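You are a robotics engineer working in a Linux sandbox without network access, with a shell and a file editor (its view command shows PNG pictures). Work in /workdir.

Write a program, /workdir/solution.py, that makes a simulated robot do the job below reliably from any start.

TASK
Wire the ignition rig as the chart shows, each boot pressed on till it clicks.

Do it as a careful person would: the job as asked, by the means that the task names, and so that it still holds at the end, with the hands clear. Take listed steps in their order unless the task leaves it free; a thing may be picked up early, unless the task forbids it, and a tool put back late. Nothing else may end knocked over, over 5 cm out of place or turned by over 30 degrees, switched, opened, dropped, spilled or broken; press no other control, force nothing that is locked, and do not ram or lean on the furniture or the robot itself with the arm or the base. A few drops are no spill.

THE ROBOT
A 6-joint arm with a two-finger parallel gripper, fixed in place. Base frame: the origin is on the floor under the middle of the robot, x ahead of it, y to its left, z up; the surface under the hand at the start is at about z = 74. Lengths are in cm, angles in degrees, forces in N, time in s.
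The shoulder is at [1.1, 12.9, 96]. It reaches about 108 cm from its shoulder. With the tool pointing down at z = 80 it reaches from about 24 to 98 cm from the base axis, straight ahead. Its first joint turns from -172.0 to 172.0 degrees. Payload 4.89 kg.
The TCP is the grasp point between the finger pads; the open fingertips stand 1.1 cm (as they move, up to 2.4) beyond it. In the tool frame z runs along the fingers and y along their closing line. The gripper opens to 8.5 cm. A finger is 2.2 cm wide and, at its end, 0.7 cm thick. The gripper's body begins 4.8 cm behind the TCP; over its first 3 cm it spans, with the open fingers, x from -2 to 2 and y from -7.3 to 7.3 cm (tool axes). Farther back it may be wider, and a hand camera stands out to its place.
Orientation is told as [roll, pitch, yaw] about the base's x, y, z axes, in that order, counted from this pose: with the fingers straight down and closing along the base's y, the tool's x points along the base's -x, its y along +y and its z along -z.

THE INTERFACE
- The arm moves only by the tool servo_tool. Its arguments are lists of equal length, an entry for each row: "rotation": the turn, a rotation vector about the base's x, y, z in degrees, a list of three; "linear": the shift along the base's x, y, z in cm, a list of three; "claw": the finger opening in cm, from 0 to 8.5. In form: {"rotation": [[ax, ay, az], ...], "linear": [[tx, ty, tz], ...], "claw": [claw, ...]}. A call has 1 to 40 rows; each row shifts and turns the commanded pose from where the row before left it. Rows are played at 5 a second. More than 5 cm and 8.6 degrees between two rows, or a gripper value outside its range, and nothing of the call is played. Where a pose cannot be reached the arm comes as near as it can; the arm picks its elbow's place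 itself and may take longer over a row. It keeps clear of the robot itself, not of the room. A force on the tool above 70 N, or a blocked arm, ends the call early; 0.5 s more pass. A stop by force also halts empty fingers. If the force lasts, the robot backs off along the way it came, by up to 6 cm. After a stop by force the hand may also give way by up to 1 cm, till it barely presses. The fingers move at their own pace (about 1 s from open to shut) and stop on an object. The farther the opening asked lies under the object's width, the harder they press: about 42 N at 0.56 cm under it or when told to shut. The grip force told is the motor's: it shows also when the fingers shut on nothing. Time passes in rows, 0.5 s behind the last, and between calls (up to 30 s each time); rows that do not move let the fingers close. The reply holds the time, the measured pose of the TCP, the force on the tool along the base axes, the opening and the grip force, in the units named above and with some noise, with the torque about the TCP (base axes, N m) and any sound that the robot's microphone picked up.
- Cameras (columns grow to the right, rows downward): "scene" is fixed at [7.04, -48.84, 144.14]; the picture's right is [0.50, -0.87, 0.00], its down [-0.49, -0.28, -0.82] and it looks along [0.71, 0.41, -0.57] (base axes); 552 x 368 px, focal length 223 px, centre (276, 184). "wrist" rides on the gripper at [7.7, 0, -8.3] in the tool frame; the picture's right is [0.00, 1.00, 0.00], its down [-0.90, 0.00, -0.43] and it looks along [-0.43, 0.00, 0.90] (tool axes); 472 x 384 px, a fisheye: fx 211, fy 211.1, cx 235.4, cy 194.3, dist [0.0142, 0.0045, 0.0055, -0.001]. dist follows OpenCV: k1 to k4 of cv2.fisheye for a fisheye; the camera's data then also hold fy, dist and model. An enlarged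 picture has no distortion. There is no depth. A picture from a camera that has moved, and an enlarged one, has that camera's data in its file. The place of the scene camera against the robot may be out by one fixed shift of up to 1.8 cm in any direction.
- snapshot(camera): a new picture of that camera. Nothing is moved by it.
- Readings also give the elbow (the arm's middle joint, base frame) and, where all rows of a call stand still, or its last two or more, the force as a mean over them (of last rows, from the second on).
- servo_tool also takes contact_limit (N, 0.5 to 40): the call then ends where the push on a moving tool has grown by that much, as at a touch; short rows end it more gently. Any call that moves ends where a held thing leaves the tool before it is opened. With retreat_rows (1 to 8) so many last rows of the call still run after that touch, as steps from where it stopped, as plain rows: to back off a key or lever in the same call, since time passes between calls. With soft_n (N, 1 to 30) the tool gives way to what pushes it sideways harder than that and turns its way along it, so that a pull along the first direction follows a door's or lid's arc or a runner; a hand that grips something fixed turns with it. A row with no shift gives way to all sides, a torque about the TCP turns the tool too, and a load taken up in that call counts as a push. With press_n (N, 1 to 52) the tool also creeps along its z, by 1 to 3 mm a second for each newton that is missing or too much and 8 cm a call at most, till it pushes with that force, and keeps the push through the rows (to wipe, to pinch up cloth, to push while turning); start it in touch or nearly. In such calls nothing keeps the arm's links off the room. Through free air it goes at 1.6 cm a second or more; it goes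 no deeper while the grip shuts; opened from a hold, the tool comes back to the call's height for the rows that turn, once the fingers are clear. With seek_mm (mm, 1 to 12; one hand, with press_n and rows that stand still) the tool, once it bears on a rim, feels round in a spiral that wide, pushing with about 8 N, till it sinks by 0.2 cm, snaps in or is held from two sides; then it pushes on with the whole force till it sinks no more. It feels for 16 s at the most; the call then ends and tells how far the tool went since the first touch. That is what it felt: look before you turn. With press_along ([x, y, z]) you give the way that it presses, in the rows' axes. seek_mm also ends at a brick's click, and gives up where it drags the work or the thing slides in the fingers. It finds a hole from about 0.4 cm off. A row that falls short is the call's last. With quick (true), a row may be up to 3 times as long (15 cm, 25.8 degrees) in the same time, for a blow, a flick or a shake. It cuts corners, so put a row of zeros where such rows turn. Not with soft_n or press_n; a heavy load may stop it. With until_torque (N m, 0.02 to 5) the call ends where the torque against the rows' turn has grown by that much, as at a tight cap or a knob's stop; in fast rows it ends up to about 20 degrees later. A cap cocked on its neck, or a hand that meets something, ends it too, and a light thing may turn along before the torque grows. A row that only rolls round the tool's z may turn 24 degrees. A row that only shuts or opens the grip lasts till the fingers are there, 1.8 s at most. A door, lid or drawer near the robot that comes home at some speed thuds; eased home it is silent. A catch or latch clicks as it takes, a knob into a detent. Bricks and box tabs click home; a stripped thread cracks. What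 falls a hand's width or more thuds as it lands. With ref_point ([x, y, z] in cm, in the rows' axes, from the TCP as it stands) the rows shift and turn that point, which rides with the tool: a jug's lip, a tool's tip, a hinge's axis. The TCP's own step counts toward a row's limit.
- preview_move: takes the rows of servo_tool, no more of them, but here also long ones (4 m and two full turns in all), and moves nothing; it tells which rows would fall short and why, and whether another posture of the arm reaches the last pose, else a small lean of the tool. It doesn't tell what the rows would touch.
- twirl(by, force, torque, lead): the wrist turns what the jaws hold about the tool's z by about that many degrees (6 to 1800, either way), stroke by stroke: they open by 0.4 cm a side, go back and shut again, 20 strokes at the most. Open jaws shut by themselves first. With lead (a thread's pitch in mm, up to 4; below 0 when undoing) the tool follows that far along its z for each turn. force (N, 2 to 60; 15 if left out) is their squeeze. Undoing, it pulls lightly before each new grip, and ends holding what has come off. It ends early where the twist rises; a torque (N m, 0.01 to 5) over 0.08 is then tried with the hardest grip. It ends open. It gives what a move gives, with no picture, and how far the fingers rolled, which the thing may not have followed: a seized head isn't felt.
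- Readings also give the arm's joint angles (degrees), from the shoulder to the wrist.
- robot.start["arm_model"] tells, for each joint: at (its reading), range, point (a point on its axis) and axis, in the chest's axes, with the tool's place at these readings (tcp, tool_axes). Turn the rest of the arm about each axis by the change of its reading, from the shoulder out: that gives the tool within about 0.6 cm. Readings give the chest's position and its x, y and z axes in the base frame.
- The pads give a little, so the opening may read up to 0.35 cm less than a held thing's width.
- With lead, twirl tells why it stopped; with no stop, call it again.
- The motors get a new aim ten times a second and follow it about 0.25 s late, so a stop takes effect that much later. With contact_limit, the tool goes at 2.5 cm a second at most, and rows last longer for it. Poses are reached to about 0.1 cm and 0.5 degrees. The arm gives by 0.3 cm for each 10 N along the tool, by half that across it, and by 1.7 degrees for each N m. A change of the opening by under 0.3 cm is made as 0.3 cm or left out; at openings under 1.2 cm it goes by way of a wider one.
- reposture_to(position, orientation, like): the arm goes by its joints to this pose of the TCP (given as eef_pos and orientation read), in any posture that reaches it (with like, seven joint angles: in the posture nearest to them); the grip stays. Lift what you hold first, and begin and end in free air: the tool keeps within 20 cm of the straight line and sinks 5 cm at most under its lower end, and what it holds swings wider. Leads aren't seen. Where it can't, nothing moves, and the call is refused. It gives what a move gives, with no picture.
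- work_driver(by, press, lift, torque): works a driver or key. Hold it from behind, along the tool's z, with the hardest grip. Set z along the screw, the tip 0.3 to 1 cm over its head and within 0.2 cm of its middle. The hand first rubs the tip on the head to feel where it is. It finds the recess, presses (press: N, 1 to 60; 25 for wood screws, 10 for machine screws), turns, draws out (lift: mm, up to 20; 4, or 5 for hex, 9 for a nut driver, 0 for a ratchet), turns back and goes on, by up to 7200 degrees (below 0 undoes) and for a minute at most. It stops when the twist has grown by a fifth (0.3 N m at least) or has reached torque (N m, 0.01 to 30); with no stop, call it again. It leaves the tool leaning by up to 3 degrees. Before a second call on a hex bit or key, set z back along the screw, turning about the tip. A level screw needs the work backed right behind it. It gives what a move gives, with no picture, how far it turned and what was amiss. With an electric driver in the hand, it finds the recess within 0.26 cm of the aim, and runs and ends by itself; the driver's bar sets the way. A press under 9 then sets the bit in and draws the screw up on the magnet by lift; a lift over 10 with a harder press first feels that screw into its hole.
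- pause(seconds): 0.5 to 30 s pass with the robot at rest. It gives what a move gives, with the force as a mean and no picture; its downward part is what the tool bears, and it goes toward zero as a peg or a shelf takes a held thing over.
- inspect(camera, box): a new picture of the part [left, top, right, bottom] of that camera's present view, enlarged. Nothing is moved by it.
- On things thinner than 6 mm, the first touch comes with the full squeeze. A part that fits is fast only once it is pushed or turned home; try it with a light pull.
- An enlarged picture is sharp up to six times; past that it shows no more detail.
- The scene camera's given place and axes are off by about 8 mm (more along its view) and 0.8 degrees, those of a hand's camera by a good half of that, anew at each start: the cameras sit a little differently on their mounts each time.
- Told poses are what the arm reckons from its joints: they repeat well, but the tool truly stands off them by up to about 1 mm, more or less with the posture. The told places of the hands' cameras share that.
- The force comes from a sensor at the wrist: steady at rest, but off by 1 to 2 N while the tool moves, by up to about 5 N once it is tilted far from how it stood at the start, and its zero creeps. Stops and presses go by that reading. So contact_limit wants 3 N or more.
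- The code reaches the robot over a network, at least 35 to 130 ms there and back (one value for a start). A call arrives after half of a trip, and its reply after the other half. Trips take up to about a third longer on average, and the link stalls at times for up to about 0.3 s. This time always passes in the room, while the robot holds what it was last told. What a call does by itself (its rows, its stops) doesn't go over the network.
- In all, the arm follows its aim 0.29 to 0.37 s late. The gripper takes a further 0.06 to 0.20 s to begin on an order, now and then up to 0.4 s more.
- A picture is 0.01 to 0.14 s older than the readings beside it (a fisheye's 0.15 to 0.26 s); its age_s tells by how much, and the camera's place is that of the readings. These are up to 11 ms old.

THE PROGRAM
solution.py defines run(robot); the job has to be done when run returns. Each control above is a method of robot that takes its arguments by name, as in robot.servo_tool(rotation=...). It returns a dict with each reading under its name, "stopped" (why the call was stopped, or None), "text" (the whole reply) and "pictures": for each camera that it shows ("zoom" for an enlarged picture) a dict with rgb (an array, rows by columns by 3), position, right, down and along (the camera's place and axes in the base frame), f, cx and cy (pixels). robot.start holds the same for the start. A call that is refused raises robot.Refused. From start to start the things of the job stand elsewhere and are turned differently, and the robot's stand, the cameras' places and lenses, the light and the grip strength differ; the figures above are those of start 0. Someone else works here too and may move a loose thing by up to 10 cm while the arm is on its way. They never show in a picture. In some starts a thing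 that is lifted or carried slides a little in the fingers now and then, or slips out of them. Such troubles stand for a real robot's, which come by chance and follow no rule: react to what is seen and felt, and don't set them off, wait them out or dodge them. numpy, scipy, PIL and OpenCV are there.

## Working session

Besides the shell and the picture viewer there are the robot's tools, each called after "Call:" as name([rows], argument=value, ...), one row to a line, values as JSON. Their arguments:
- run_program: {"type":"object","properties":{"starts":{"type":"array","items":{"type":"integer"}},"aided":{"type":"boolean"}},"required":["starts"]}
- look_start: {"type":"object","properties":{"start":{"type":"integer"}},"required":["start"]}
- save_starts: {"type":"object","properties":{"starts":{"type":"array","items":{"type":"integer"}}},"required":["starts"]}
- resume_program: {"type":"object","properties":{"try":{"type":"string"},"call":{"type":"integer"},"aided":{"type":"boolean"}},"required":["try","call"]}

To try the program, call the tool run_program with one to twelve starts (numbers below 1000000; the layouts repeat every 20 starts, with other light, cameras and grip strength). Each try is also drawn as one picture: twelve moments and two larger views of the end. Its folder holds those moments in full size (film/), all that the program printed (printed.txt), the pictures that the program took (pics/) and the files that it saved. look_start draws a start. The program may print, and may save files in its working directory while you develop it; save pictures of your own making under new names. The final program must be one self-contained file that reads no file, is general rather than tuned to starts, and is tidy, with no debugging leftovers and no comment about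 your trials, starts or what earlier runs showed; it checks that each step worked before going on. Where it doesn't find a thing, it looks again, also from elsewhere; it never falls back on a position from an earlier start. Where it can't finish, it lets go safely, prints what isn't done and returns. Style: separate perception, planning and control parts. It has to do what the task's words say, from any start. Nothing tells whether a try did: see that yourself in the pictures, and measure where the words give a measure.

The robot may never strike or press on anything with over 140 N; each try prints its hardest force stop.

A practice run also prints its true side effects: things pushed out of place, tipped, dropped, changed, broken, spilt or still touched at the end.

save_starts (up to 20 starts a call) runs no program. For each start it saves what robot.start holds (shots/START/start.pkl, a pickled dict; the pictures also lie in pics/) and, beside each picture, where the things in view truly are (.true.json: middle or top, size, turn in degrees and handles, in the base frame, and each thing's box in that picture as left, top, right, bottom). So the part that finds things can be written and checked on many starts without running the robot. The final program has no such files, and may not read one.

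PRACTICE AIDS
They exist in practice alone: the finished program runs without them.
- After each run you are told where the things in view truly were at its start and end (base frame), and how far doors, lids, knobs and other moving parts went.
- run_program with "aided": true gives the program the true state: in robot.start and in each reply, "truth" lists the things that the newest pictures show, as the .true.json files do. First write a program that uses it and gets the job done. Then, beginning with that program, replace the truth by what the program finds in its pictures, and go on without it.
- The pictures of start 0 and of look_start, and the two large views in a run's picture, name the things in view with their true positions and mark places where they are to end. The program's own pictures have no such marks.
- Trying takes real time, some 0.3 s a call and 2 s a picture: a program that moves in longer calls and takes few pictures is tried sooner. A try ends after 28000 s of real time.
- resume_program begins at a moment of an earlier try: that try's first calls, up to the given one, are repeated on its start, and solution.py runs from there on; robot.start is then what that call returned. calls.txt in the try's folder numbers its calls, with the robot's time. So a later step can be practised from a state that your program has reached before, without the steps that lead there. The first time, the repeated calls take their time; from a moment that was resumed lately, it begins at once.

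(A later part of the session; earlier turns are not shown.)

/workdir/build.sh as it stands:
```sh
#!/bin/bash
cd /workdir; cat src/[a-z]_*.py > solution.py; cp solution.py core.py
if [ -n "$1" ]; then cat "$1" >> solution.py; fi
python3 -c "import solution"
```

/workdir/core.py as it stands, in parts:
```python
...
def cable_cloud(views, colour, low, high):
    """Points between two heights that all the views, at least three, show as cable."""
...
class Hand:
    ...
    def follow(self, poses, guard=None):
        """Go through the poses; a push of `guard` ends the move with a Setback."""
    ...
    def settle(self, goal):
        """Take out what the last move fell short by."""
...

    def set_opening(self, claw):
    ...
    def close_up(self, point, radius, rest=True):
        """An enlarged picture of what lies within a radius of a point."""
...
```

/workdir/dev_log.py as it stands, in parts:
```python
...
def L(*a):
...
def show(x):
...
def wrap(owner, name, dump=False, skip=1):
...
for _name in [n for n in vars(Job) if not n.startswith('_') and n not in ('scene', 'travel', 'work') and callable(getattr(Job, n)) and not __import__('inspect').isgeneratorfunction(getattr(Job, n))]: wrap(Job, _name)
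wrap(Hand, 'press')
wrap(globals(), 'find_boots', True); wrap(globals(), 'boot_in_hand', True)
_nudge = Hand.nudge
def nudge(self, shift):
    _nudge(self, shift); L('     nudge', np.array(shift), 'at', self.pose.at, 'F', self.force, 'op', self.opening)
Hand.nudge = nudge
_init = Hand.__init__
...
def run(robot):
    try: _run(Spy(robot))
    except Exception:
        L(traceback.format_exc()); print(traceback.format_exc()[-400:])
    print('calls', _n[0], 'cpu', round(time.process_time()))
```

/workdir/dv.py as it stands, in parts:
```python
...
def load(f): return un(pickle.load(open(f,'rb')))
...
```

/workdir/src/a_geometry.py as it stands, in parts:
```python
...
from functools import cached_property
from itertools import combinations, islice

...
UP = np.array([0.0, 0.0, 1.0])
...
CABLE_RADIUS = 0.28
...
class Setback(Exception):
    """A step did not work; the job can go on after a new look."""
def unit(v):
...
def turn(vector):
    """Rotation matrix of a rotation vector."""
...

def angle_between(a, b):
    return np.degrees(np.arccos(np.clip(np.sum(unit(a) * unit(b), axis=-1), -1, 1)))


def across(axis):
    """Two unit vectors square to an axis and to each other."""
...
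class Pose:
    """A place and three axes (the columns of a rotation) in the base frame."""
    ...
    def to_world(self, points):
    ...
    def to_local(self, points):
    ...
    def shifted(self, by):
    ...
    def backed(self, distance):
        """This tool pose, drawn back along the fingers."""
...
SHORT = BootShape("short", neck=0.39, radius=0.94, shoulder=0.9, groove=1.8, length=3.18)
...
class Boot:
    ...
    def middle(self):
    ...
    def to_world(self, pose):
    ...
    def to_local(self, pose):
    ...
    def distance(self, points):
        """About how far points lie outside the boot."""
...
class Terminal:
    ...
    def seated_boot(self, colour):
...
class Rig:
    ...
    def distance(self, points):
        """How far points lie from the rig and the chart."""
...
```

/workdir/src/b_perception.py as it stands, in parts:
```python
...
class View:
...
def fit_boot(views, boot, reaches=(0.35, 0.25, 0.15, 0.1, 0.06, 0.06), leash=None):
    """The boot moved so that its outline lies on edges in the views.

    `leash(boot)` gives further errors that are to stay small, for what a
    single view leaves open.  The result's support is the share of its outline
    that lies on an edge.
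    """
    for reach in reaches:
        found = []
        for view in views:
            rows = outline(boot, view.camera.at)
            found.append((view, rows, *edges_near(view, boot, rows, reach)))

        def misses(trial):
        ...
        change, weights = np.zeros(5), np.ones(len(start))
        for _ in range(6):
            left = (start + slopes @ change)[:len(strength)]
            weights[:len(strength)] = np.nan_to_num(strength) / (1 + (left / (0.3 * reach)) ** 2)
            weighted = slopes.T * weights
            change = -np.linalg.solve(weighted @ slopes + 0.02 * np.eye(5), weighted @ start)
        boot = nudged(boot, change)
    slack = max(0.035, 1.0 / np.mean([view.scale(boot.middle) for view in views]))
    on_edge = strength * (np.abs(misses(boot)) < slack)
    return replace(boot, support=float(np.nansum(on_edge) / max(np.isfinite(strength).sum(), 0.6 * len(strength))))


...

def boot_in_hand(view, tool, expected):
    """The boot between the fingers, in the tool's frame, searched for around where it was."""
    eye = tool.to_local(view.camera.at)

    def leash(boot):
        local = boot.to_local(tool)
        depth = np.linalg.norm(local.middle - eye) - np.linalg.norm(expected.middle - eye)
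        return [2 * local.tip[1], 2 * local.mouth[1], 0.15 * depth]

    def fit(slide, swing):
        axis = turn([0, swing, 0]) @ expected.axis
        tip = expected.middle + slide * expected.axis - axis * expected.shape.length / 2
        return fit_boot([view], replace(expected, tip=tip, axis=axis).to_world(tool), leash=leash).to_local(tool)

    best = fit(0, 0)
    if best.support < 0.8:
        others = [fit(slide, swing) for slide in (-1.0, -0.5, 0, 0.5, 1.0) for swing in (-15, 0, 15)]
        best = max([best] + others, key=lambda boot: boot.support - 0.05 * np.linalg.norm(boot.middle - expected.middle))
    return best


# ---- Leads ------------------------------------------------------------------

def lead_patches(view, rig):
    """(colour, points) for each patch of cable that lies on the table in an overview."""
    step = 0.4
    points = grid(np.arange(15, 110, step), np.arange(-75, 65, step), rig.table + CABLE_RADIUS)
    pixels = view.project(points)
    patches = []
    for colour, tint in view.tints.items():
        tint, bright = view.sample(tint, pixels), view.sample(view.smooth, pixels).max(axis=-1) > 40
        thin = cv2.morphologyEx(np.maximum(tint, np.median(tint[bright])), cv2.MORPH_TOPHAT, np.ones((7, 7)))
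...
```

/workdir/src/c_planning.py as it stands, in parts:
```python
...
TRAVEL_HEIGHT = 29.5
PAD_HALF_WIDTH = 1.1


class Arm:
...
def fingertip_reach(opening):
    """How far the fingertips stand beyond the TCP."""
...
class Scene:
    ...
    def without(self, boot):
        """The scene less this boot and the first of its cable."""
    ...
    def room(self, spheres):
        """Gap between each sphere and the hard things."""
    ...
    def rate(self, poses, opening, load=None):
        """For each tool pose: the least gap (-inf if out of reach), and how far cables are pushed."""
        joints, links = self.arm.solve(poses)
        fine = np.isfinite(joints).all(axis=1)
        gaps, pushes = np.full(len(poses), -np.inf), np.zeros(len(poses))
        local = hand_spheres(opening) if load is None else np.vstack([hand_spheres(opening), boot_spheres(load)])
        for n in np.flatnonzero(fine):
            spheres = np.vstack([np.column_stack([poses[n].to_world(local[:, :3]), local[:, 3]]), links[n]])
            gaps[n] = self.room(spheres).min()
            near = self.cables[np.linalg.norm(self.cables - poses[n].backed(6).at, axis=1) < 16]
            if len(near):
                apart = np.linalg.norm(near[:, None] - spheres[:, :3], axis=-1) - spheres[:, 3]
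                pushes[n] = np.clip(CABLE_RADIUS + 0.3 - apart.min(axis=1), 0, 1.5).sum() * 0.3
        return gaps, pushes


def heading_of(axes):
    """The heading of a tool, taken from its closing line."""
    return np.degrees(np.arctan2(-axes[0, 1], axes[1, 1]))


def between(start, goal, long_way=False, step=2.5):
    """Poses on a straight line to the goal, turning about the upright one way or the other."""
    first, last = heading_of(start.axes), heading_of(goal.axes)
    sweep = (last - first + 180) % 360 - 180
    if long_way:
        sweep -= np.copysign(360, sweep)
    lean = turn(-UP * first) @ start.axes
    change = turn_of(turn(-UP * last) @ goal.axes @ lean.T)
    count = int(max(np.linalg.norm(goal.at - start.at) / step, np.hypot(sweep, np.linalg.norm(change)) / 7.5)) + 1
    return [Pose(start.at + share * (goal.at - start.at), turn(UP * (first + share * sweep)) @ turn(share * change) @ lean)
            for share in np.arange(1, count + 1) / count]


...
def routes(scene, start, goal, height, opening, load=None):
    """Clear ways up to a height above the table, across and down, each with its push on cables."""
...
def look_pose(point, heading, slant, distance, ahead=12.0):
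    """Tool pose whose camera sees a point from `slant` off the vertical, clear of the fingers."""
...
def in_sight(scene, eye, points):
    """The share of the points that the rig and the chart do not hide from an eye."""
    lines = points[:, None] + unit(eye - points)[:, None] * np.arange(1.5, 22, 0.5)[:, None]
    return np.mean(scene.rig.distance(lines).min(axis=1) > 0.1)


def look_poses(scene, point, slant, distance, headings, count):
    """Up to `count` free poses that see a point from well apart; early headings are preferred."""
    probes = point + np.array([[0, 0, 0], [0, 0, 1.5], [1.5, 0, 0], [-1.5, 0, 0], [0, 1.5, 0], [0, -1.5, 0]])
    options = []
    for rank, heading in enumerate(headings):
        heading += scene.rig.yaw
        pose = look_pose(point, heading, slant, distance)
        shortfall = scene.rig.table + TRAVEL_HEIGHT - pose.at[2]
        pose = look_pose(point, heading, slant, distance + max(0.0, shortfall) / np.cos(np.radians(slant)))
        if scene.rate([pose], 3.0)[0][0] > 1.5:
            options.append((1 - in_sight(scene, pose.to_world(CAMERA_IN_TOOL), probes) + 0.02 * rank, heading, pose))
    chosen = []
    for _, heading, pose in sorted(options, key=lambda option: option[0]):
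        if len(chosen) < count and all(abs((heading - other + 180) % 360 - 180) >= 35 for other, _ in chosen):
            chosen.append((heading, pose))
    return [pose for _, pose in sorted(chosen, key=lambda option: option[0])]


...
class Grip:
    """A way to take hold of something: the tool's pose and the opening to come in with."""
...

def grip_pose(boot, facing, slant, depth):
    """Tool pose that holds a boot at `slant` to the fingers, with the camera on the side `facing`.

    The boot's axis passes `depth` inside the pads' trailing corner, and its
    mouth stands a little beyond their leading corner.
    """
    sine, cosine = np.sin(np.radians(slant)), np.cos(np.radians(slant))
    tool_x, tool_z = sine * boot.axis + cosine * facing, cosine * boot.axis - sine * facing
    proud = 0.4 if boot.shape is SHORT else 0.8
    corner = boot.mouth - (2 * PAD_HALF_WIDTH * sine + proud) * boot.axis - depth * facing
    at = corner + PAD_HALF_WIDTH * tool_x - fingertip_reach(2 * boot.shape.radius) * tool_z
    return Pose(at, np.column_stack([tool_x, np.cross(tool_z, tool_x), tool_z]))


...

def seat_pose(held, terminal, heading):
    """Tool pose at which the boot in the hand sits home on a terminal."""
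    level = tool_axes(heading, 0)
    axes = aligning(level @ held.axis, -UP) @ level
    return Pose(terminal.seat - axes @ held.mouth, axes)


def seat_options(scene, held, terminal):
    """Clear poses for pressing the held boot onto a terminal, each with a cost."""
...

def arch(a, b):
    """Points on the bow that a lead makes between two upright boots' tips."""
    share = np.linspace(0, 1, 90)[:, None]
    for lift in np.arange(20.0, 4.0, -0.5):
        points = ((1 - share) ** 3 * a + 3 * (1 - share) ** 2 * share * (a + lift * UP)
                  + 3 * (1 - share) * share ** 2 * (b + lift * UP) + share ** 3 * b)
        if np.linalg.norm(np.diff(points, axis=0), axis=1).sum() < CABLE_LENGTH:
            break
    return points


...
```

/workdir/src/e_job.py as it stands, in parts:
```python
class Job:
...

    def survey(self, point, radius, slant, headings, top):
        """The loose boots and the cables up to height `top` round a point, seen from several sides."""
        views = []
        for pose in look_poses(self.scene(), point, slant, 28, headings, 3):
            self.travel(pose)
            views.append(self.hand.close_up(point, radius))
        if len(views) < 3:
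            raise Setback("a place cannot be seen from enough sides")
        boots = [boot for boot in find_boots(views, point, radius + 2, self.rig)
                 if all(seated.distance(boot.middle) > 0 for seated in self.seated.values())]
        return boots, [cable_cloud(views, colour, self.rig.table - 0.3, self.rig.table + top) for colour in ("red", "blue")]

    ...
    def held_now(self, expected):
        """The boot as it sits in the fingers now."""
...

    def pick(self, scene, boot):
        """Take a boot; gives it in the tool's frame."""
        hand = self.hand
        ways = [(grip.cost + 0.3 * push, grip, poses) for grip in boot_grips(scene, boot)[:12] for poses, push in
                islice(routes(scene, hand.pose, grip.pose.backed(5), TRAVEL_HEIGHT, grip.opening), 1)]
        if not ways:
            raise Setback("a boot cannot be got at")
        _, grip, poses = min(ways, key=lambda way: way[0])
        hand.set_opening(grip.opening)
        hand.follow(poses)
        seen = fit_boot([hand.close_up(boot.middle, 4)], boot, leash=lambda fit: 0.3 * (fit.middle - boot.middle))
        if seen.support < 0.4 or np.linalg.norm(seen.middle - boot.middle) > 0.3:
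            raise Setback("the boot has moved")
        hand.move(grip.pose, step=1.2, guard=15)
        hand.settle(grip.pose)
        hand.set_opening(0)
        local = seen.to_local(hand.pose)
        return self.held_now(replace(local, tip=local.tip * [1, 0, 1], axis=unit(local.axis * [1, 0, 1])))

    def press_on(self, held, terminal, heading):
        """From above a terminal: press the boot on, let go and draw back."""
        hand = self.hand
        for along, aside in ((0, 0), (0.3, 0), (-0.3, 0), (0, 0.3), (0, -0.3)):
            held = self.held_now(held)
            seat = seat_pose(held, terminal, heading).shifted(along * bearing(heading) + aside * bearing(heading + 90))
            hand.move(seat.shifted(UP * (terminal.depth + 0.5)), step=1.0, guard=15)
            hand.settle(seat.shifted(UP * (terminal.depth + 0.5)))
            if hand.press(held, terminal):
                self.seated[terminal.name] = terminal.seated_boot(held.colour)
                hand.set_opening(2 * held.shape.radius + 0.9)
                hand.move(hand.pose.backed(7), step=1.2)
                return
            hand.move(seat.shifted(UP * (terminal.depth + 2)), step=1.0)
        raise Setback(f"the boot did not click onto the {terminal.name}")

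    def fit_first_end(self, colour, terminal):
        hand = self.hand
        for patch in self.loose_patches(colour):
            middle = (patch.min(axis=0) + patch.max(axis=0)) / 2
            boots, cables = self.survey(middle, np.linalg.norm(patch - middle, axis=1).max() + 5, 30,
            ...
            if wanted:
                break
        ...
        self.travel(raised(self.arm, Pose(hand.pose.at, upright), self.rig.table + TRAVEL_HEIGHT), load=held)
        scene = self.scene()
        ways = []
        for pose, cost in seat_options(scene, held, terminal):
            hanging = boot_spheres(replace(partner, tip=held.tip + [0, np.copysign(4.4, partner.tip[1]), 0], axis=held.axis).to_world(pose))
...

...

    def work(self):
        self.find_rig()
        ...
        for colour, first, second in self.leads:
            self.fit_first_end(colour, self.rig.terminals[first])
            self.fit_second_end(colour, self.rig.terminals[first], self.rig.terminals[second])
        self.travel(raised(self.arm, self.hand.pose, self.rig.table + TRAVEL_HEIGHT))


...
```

View /workdir/v/a.png

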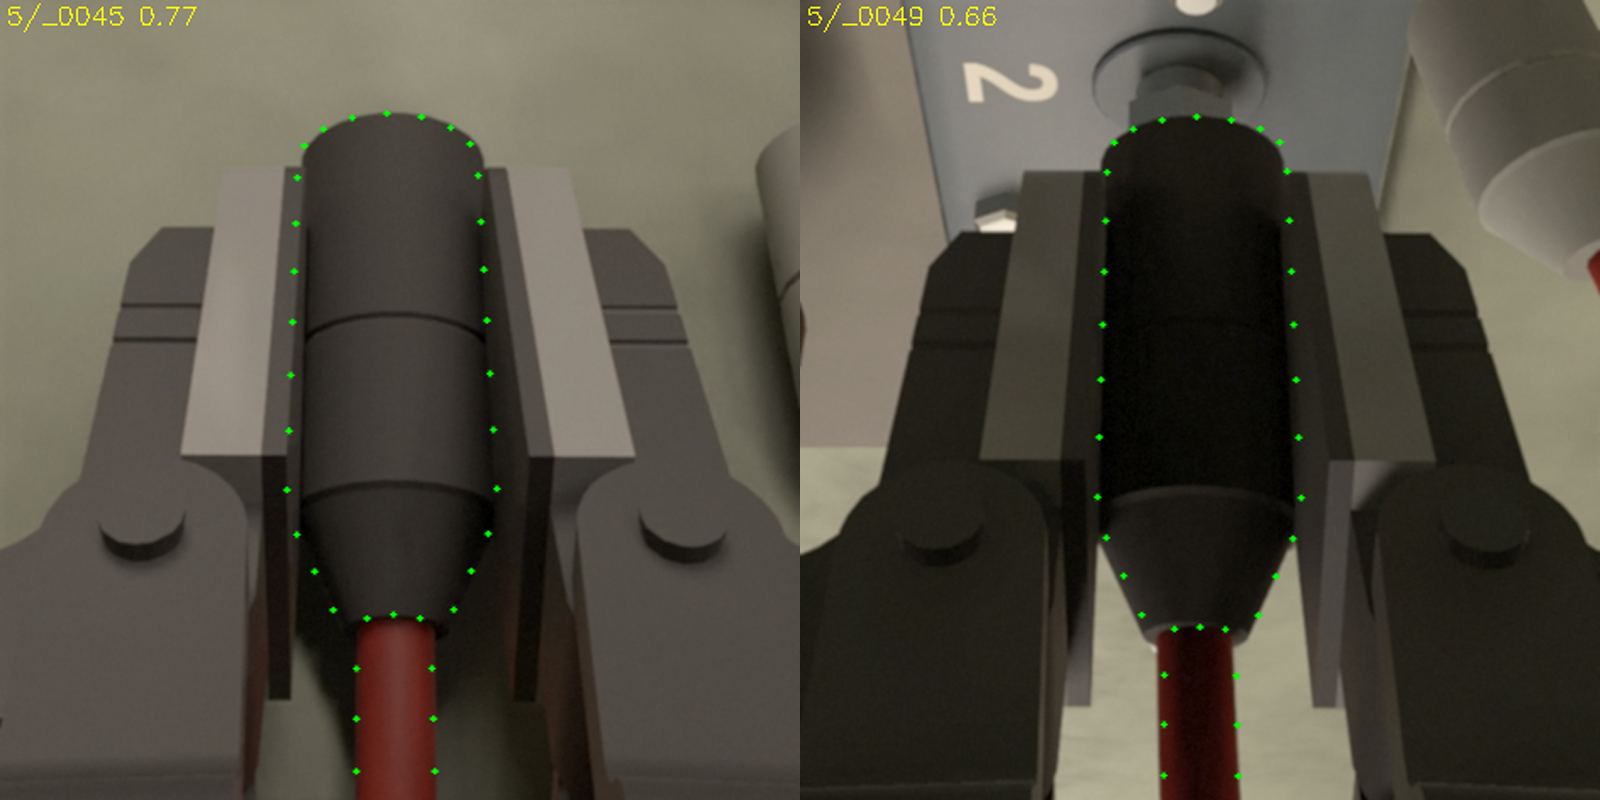

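```bash
cd /workdir && python3 - <<'E'
p='src/b_perception.py'
s=open(p).read()
a=s.index("def boot_in_hand"); b=s.index("# ---- Leads")
s=s[:a]+'''def boot_in_hand(view, tool, expected):
    """The boot between the fingers, in the tool's frame, searched for around where it was.

    One view tells little about depth, so the boot is taken to have slid along
    its axis rather than across it.
    """
    outward = np.cross([0, 1, 0], expected.axis)

    def leash(boot):
        local = boot.to_local(tool)
        return [0.1 * local.middle[1], local.axis[1], 1.5 * (local.middle - expected.middle) @ outward]

    def fit(slide, swing, reaches):
        axis = turn([0, swing, 0]) @ expected.axis
        tip = expected.middle + slide * expected.axis - axis * expected.shape.length / 2
        return fit_boot([view], replace(expected, tip=tip, axis=axis).to_world(tool), reaches, leash).to_local(tool)

    best = fit(0, 0, (0.15, 0.1, 0.06, 0.06))
    if best.support < 0.7:
        others = [fit(slide, swing, (0.3, 0.2, 0.1, 0.06, 0.06))
                  for slide in np.arange(-1.5, 1.6, 0.5) for swing in (-12, 0, 12)]
        best = max([best] + others, key=lambda boot: boot.support - 0.05 * np.linalg.norm(boot.middle - expected.middle))
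    return centred(best)


def centred(held):
    """A boot in the tool's frame, set midway between the pads."""
    return replace(held, tip=held.tip * [1, 0, 1], axis=unit(held.axis * [1, 0, 1]))


'''+s[b:]
s=s.replace('''    on_edge = strength * (np.abs(misses(boot)) < slack)
    return replace(boot, support=float(np.nansum(on_edge) / max(np.isfinite(strength).sum(), 0.6 * len(strength))))
''','''    on_edge = np.split(strength * (np.abs(misses(boot)) < slack), np.cumsum([len(row[1]) for row in found])[:-1])
    shares = sorted(np.nansum(part) / max(np.isfinite(part).sum(), 0.7 * len(part)) for part in on_edge)
    return replace(boot, support=float(np.mean(shares[1:] if len(shares) > 2 else shares)))
''')
s=s.replace('''is the share of its outline
    that lies on an edge.''','''is the share of its outline
    that lies on an edge; of several views the worst is left out.''')
open(p,'w').write(s)

p='src/a_geometry.py'
s=open(p).read()
s=s.replace('''def angle_between(a, b):''','''def bearing_of(vector):
    return np.degrees(np.arctan2(vector[1], vector[0]))


def wrapped(angle):
    return (angle + 180) % 360 - 180


def angle_between(a, b):''')
open(p,'w').write(s)

p='src/c_planning.py'
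s=open(p).read()
s=s.replace("sweep = (last - first + 180) % 360 - 180","sweep = wrapped(last - first)")
s=s.replace("return np.degrees(np.arctan2(-axes[0, 1], axes[1, 1]))","return wrapped(bearing_of(axes[:, 1]) - 90)")
s=s.replace("all(abs((heading - other + 180) % 360 - 180) >= 35","all(abs(wrapped(heading - other)) >= 35")
s=s.replace('''    """The share of the points that the rig and the chart do not hide from an eye."""''','''    """The share of the points that nothing hard hides from an eye."""''')
s=s.replace('''    return np.mean(scene.rig.distance(lines).min(axis=1) > 0.1)''','''    return np.mean(scene.room(np.insert(lines, 3, 0.1, axis=-1)).min(axis=1) > 0)''')
s=s.replace("[0, 0, 1.5], [1.5, 0, 0], [-1.5, 0, 0], [0, 1.5, 0], [0, -1.5, 0]]","[0, 0, 1.5], [0.9, 0, 0], [-0.9, 0, 0], [0, 0.9, 0], [0, -0.9, 0]]")
a=s.index("def grip_pose"); b=s.index("def seat_pose")
s=s[:a]+'''def grip_pose(boot, facing, slant, depth, proud):
    """Tool pose that holds a boot at `slant` to the fingers, with the camera on the side `facing`.

    The boot's axis passes `depth` inside the pads' trailing corner, and its
    mouth stands `proud` beyond their leading corner.
    """
    sine, cosine = np.sin(np.radians(slant)), np.cos(np.radians(slant))
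    tool_x, tool_z = sine * boot.axis + cosine * facing, cosine * boot.axis - sine * facing
    corner = boot.mouth - (2 * PAD_HALF_WIDTH * sine + proud) * boot.axis - depth * facing
    at = corner + PAD_HALF_WIDTH * tool_x - fingertip_reach(2 * boot.shape.radius) * tool_z
    return Pose(at, np.column_stack([tool_x, np.cross(tool_z, tool_x), tool_z]))


def boot_grips(scene, boot, anchor=None):
    """Grips on a boot from which it can be pressed on, the best first.

    `anchor` is the lead's other end, if that is fast.
    """
    scene = scene.without(boot)
    width = 2 * boot.shape.radius
    proud = 0.4 if boot.shape is SHORT else 0.8
    _, top = across(boot.axis)
    top = top if top[2] >= 0 else -top
    if abs(boot.axis[2]) > 0.6:
        choices = product(range(0, 360, 15), (25, 33), ((0.95, proud, 0), (0.7, proud, 0.4), (0.85, proud + 0.45, 0.8)))
    else:
        choices = product((0, -15, 15), (25, 30, 35, 42), ((0.72, proud, 0), (0.5, proud, 0.7)))
    poses, costs = [], []
    for roll, slant, (depth, proud, cost) in choices:
        pose = grip_pose(boot, turn(boot.axis * roll) @ top, slant, depth, proud)
        side = 0 if anchor is None else abs(cable_side(pose, boot.tip, anchor))
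        if side < WRAP_LIMIT - 10:
            poses.append(pose)
            costs.append(cost + 0.03 * (slant - 25) + 0.02 * max(0, side - 90) + 2 * abs(pose.axes[2, 1]))
    grips = []
    for spare in (1.5, 0.8):
        rated = [scene.rate([pose.backed(back) for pose in poses], opening)
                 for back, opening in ((0, width), (0, width + spare), (2, width + spare), (5, width + spare))]
        gaps, pushes = np.min([r[0] for r in rated], axis=0), np.sum([r[1] for r in rated], axis=0)
        total = costs + pushes + 0.5 * (1.5 - spare) + np.clip(0.6 - gaps, 0, 1)
        grips += [Grip(poses[n], width + spare, total[n]) for n in np.flatnonzero(gaps > 0.2)]
    return sorted(grips, key=lambda grip: grip.cost)


def cable_side(pose, point, anchor):
    """Where a lead's fast end lies as seen from the hand at `point`: 0 ahead, 180 behind the camera."""
    return wrapped(bearing_of(anchor - point) - heading_of(pose.axes))


'''+s[b:]
s=s.replace("PAD_HALF_WIDTH = 1.1\n","PAD_HALF_WIDTH = 1.1\nWRAP_LIMIT = 130.0\n")
a=s.index("def arch(")
s=s[:a]+'''def hanging_partner(held, side):
    """Where a lead's other boot hangs beside the upright boot in the hand, in the tool's frame."""
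    return replace(held, shape=SHORT, tip=held.tip + 3.0 * held.axis + [0, np.copysign(3.9, side), 0])


def plan_first_end(scene, start, held, side, terminal, other):
    """The way to above a terminal, such that the free end hangs clear and toward its own terminal."""
    options = []
    for pose, cost in seat_options(scene, held, terminal):
        partner = hanging_partner(held, side).to_world(pose)
        astray = wrapped(bearing_of(partner.tip - terminal.top) - bearing_of(other.top - terminal.top))
        crowding = sum(max(0.0, 5.0 - np.linalg.norm((post.top - partner.tip)[:2]))
                       for post in scene.rig.terminals.values() if post is not terminal)
        options.append((cost + (astray / 50) ** 2 + crowding, pose))
    for _, pose in sorted(options, key=lambda option: option[0]):
        hover = pose.shifted(UP * (terminal.depth + 2))
        for poses, _ in routes(scene, start, hover, TRAVEL_HEIGHT, 2 * held.shape.radius, held):
            return poses
    raise Setback(f"the {terminal.name} cannot be got at")


def plan_second_end(scene, start, held, anchor, terminal):
    """The way to above a terminal with a lead's free end, such that it does not wind round the hand."""
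    bow = arch(anchor, terminal.seated_boot(held.colour).tip)[:-12]
    natural = cable_side(start, start.to_world(held.tip), anchor)
    options = []
    for pose, cost in seat_options(replace(scene, cables=np.concatenate([scene.cables, bow])), held, terminal):
        side = cable_side(pose, terminal.top, anchor)
        if abs(side) < WRAP_LIMIT - 10:
            options.append((cost + ((side - natural) / 90) ** 2 + 0.02 * max(0, abs(side) - 80), pose))
    ways = []
    for cost, pose in sorted(options, key=lambda option: option[0])[:8]:
        hover = pose.shifted(UP * (terminal.depth + 2))
        for height in (14, 18, 21, 24):
            for poses, push in islice(routes(scene, start, hover, height, 2 * held.shape.radius, held), 3):
                if all(abs(cable_side(step, step.to_world(held.tip), anchor)) < WRAP_LIMIT for step in poses):
                    ways.append((cost + 0.3 * push + 0.05 * height + 0.03 * len(poses), poses))
    if not ways:
        raise Setback(f"the {terminal.name} cannot be got at")
    return min(ways, key=lambda way: way[0])[1]


'''+s[a:]
open(p,'w').write(s)

p='src/e_job.py'
s=open(p).read()
s=s.replace('''        local = seen.to_local(hand.pose)
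        return self.held_now(replace(local, tip=local.tip * [1, 0, 1], axis=unit(local.axis * [1, 0, 1])))''','''        return self.held_now(centred(boot.to_local(hand.pose)))''')
s=s.replace("def pick(self, scene, boot):","def pick(self, scene, boot, anchor=None):").replace("boot_grips(scene, boot)[:12]","boot_grips(scene, boot, anchor)[:12]")
s=s.replace('''    def press_on(self, held, terminal, heading):
        """From above a terminal: press the boot on, let go and draw back."""
        hand = self.hand
''','''    def press_on(self, held, terminal):
        """From above a terminal: press the boot on, let go and draw back."""
        hand = self.hand
        heading = heading_of(hand.pose.axes)
''')
a=s.index("        scene = self.scene()\n        ways = []\n"); b=s.index("    def work(self)")
s=s[:a]+'''        hand.follow(plan_first_end(self.scene(), hand.pose, held, partner.tip[1], terminal, other))
        hanging = hanging_partner(held, partner.tip[1]).to_world(hand.pose).middle - UP * (terminal.depth + 2)
        self.press_on(held, terminal)
        return hanging

    def fit_second_end(self, colour, first, terminal, hanging):
        hand = self.hand
        boots, cables = self.survey(hanging + UP, 10, 55, (0, 50, -50, 90, -90, 25, -25, 125, -125), 27)
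        wanted = [boot for boot in boots if boot.colour == colour and boot.shape is terminal.shape]
        if not wanted:
            raise Setback(f"the free end of the lead on the {first.name} was not found")
        boot = min(wanted, key=lambda boot: np.linalg.norm(boot.middle - hanging))
        anchor = self.seated[first.name].tip
        held = self.pick(self.scene(boots, cables), boot, anchor)
        hand.follow(plan_second_end(self.scene(), hand.pose, held, anchor, terminal), guard=10)
        self.press_on(held, terminal)

'''+s[b:]
s=s.replace("def fit_first_end(self, colour, terminal):","def fit_first_end(self, colour, terminal, other):")
s=s.replace('''            self.fit_first_end(colour, self.rig.terminals[first])
            self.fit_second_end(colour, self.rig.terminals[first], self.rig.terminals[second])
''','''            first, second = self.rig.terminals[first], self.rig.terminals[second]
            self.fit_second_end(colour, first, second, self.fit_first_end(colour, first, second))
''')
open(p,'w').write(s)
E
sed -i 's/^from itertools import combinations, islice/from itertools import combinations, islice, product/' src/a_geometry.py
python3 - <<'E'
s=open('/workdir/dev_log.py').read()
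s=s.replace("wrap(Hand, 'press')","""wrap(Hand, 'press')
_p1, _p2 = plan_first_end, plan_second_end
def plan_first_end(*a):
    r = _p1(*a); L('plan1', round(a[3], 1), show(a[1]), show(r[-1])); return r
def plan_second_end(*a):
    r = _p2(*a); L('plan2', show(a[1]), show(r[-1]), 'top', round(max(p.at[2] for p in r) - 74, 1), 'side', [round(cable_side(p, p.to_world(a[2].tip), a[3])) for p in r[::3]]); return r""")
s=s.replace("L(traceback.format_exc()); print(traceback.format_exc()[-400:])","L(traceback.format_exc()[-700:]); print(traceback.format_exc()[-150:])")
open('/workdir/dev_log.py','w').write(s)
E
./build.sh dev_log.py; python3 dv.py -r 4 450 runs/009_start5/boot_in*.pkl runs/010_start5/boot_in*.pkl; python3 - <<'E'
import sys; sys.path.insert(0,'/workdir')
from dv import *
for f in sorted(glob.glob('/workdir/runs/0[01][09]_start5/boot_in*.pkl')):
    v,tool,e,r=load(f); b=boot_in_hand(v,tool,e); print(e.middle,e.axis,b.middle,b.axis,round(b.support,2))
E
```

```text
[-0.55 -0.    1.81] [ 0.42 -0.    0.91] [-0.55  0.    1.81] [0.4  0.   0.92] 0.78
[-0.52  0.01  1.77] [ 0.39 -0.    0.92] [-0.53  0.    1.76] [0.44 0.   0.9 ] 0.72
[-0.48  0.01  1.7 ] [ 0.42 -0.    0.91] [-1.12  0.    0.33] [0.47 0.   0.88] 0.55
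[-0.55 -0.    1.77] [ 0.43 -0.    0.91] [-0.55  0.    1.76] [0.4  0.   0.91] 0.8
[-0.55  0.01  1.76] [ 0.4  -0.    0.92] [-0.61  0.    1.65] [0.41 0.   0.91] 0.69
[-0.19  0.    1.77] [ 0.42 -0.    0.91] [-0.18  0.    1.8 ] [0.42 0.   0.91] 0.77
```

Call:
run_program(starts=[5])

```text
start 5: the program ran to its end; ended at 148 s after 88 calls; force stops 0; side effects: ig lead is still touched; picture: runs/011_start5/film.png
truly, at the start (base frame, cm): blue coil lead middle [42.2, 11.5, 74.4]; short tower boot middle [37.3, 3.8, 74.9], turned -98.0 degrees; short tower boot middle [41.5, 2.4, 74.9], turned -127.0 degrees; red plug lead middle [63.0, 20.5, 74.4]; short tower boot middle [58.0, 12.6, 74.9], turned -104.0 degrees; long plug boot middle [62.3, 11.6, 74.8], turned -110.0 degrees; red plug lead middle [79.6, 12.1, 74.4]; short tower boot middle [73.2, 5.2, 74.9], turned -114.0 degrees; long plug boot middle [77.3, 3.5, 74.8], turned -120.0 degrees; red plug lead middle [46.8, -48.4, 74.4]; short tower boot middle [43.5, -39.8, 74.9], turned -78.0 degrees; long plug boot middle [47.9, -39.6, 74.8], turned -31.0 degrees; red plug lead middle [60.8, -48.0, 74.4]; short tower boot middle [60.7, -38.7, 74.9], turned -98.0 degrees; long plug boot middle [64.9, -40.1, 74.8], turned -52.0 degrees
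truly, at the end (base frame, cm): blue coil lead middle [42.2, 11.5, 74.4]; short tower boot middle [37.3, 3.8, 74.9], turned -98.0 degrees; short tower boot middle [41.5, 2.4, 74.9], turned -127.0 degrees; red plug lead middle [66.9, -5.9, 90.6]; short tower boot middle [67.5, -5.4, 80.7], turned -35.0 degrees; long plug boot middle [68.7, -3.6, 83.4], turned -40.0 degrees; red plug lead middle [79.6, 12.1, 74.4]; short tower boot middle [73.2, 5.2, 74.9], turned -114.0 degrees; long plug boot middle [77.3, 3.5, 74.8], turned -120.0 degrees
^
  File "solution.py", line 1233, in held_now
    raise Setback("the boot is not in the fingers")
<run_path>.Setback: the boot is not in the fingers

calls 88 cpu 6
```

```bash
cd /workdir && cat > lg.sh <<'E'
#!/bin/bash
grep -v -e "   nudge" -e "held_now [<]" -e "< survey" -e "> press <" -e "< pick" $1/log.txt | cut -c1-${2:-240}
E
chmod +x lg.sh; R=runs/011_start5; ./lg.sh $R | sed -n '8,24p'; P=$(ls $R/pics/*zoom.png | tail -5); python3 mont.py v/a.png 3 600 $P
```

```text
[47] < boot_in_hand <red long mid [-0.6  -0.    2.01] ax [ 0.46 -0.    0.89] s 0.85> 0.0s
[48] plan1 4.5 P([ 62.7  12.8 103.2] h71 z[ 0.15  0.44 -0.89]) P([69.7 -4.6 88.6] h140 z[-0.35  0.3  -0.89])
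[49] > press_on <red long mid [-0.6  -0.    2.01] ax [ 0.46 -0.    0.89] s 0.85> plug 1
[51] < boot_in_hand <red long mid [-0.64  0.    1.92] ax [ 0.46 -0.    0.89] s 0.75> 0.0s
[64]    reply servo_tool None snap [-0.7, -0.7, 9.1]
[67] < press True 0.0s
[69] < fit_first_end [66.08 -6.66 80.52] 3.3s
[69] > fit_second_end red plug 1 rear left tower [66.08 -6.66 80.52]
[69] > survey [66.08 -6.66 81.52] 10 55 [0, 50, -50, 90, -90, 25, -25, 125, -125] 27
[78] < find_boots [<red short mid [65.89 -6.48 80.51] ax [ 0.06  0.14 -0.99] s 0.78>, <red long mid [68.57 -3.65 83.2 ] ax [-0.01  0.01 -1.  ] s 0.69>] 1.6s
[78] > pick Scene <red short mid [65.89 -6.48 80.51] ax [ 0.06  0.14 -0.99] s 0.78> [68.58 -3.65 85.15]
[88] ! held_now the boot is not in the fingers
[88] ! pick the boot is not in the fingers
[88] ! fit_second_end the boot is not in the fingers
[88] ^^^^^^^^^^^^^^^^^^^
  File "solution.py", line 1343, in g
    try: r = f(*a, **k)
```

View /workdir/v/a.png

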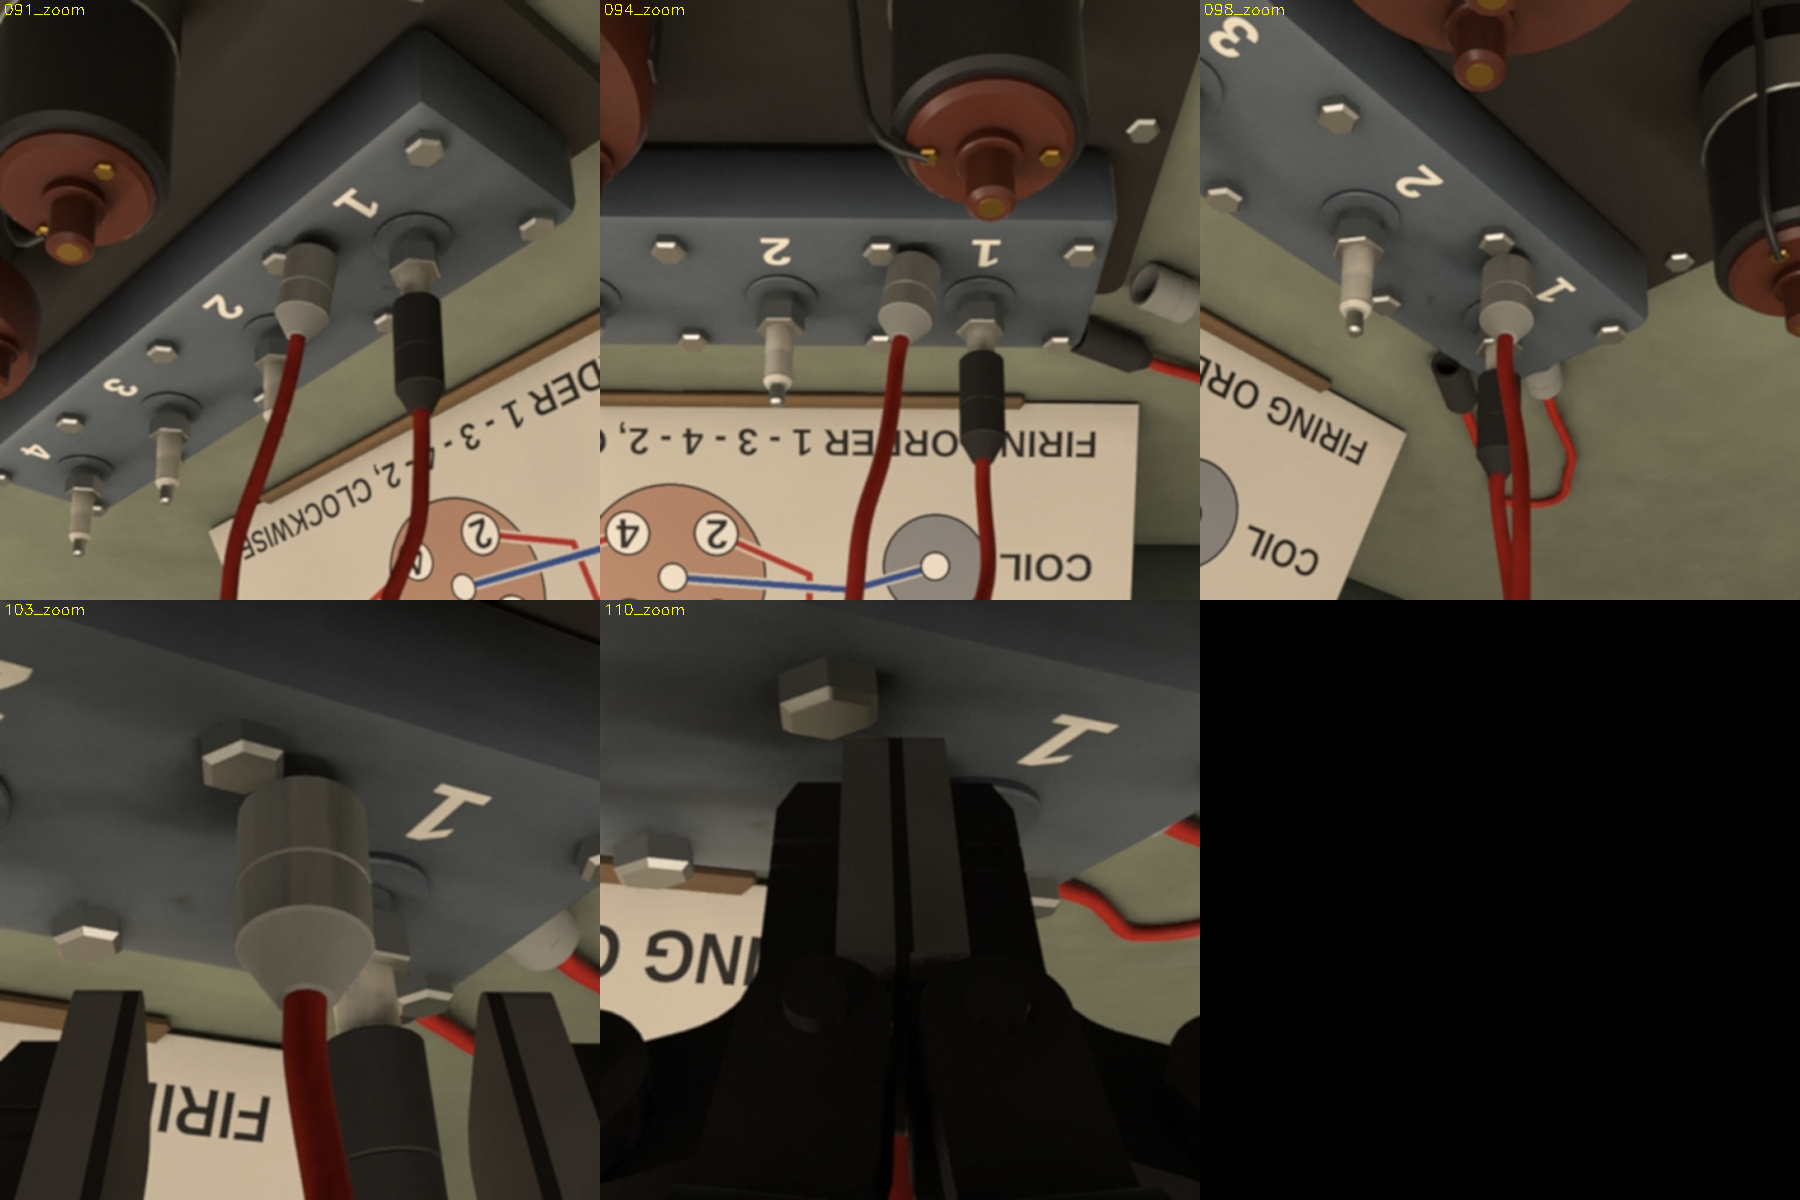

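```bash
cd /workdir && cat > t16.py <<'E'
from dv import *
vs,c,r,rig,bs=load('runs/011_start5/find_boots_0078.pkl')
cl=cable_cloud(vs,'red',73.7,101)
print(len(cl)); 
for z in range(82,100,2):
    q=cl[(cl[:,2]>z)&(cl[:,2]<z+1)]; print(z,q[::3,:2].round(1).tolist())
E
python3 t16.py; python3 mont.py v/a.png 2 0 runs/011_start5/film/1[01]*.png
```

```text
85
82 [[65.8, -6.8], [65.7, -6.7]]
84 [[65.5, -6.9], [65.6, -7.0]]
86 [[64.9, -7.2], [65.0, -7.1], [65.1, -7.0], [68.7, -3.8], [68.6, -3.7]]
88 [[64.5, -7.7], [64.5, -7.6], [68.3, -3.6]]
90 [[64.3, -8.0], [64.2, -8.0], [64.4, -8.0], [68.1, -3.8]]
92 []
94 []
96 []
98 []
```

View /workdir/v/a.png

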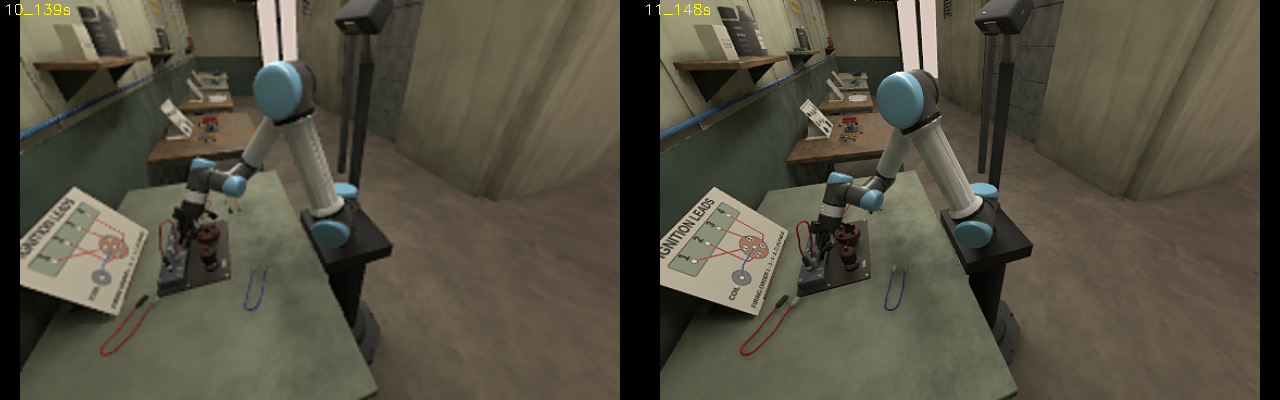

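```bash
cd /workdir && python3 - <<'E'
p='src/c_planning.py'
s=open(p).read()
s=s.replace("choices = product(range(0, 360, 15), (25, 33), (","choices = product(range(0, 360, 15), (28, 35, 42), (")
s=s.replace("pushes[n] = np.clip(CABLE_RADIUS + 0.3 - apart.min(axis=1), 0, 1.5).sum() * 0.3","pushes[n] = np.clip(CABLE_RADIUS + 0.8 - apart.min(axis=1), 0, 2).sum() * 0.15")
s=s.replace("def look_poses(scene, point, slant, distance, headings, count):","def look_poses(scene, point, slant, distance, headings, count, rise=0.0):")
s=s.replace("        pose = look_pose(point, heading, slant, distance)\n","        pose = look_pose(point + UP * rise, heading, slant, distance)\n")
s=s.replace("pose = look_pose(point, heading, slant, distance + max","pose = look_pose(point + UP * rise, heading, slant, distance + max")
open(p,'w').write(s)
p='src/e_job.py'
s=open(p).read()
s=s.replace("def survey(self, point, radius, slant, headings, top):","def survey(self, point, radius, slant, headings, top, rise=0.0):")
s=s.replace("look_poses(self.scene(), point, slant, 28, headings, 3):","look_poses(self.scene(), point, slant, 28, headings, 3, rise):")
s=s.replace("views.append(self.hand.close_up(point, radius))","views.append(self.hand.close_up(point + UP * rise, radius))")
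s=s.replace("self.survey(hanging + UP, 10, 55, (0, 50, -50, 90, -90, 25, -25, 125, -125), 27)","self.survey(hanging, 12, 55, (0, 50, -50, 90, -90, 25, -25, 125, -125), 27, 8)")
s=s.replace('''        hand.settle(grip.pose)
        hand.set_opening(0)
''','''        hand.settle(grip.pose)
        boot_in_hand(hand.close_up(boot.middle, 3.2), hand.pose, boot.to_local(hand.pose))
        hand.set_opening(0)
''')
open(p,'w').write(s)
E
./build.sh dev_log.py
```

```text
(no output)
```

Call:
run_program(starts=[5])

```text
start 5: the program ran to its end; ended at 295 s after 196 calls; force stops 1, the hardest at 70 N; side effects: ig lead a is still touched; picture: runs/012_start5/film.png
truly, at the start (base frame, cm): blue coil lead middle [42.2, 11.5, 74.4]; short tower boot middle [37.3, 3.8, 74.9], turned -98.0 degrees; short tower boot middle [41.5, 2.4, 74.9], turned -127.0 degrees; red plug lead middle [63.0, 20.5, 74.4]; short tower boot middle [58.0, 12.6, 74.9], turned -104.0 degrees; long plug boot middle [62.3, 11.6, 74.8], turned -110.0 degrees; red plug lead middle [79.6, 12.1, 74.4]; short tower boot middle [73.2, 5.2, 74.9], turned -114.0 degrees; long plug boot middle [77.3, 3.5, 74.8], turned -120.0 degrees; red plug lead middle [46.8, -48.4, 74.4]; short tower boot middle [43.5, -39.8, 74.9], turned -78.0 degrees; long plug boot middle [47.9, -39.6, 74.8], turned -31.0 degrees; red plug lead middle [60.8, -48.0, 74.4]; short tower boot middle [60.7, -38.7, 74.9], turned -98.0 degrees; long plug boot middle [64.9, -40.1, 74.8], turned -52.0 degrees
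truly, at the end (base frame, cm): blue coil lead middle [42.2, 11.5, 74.4]; short tower boot middle [37.3, 3.8, 74.9], turned -98.0 degrees; short tower boot middle [41.5, 2.4, 74.9], turned -127.0 degrees; red plug lead middle [67.2, -8.3, 92.0]; short tower boot middle [59.7, -16.1, 87.8], turned -45.0 degrees; long plug boot middle [68.7, -3.6, 83.3], turned -40.0 degrees; red plug lead middle [79.6, 12.1, 74.4]; short tower boot middle [73.2, 5.2, 74.9], turned -114.0 degrees; long plug boot middle [77.3, 3.5, 74.8], turned -120.0 degrees; red plug lead middle [60.8, -48.0, 74.4]; short tower boot middle [60.7, -38.7, 74.9], turned -98.0 degrees; long plug boot middle [64.9, -40.1, 74.8], turned -52.0 degrees
in press_on
    raise Setback(f"the boot did not click onto the {terminal.name}")
<run_path>.Setback: the boot did not click onto the rear left tower

calls 196 cpu 10
```

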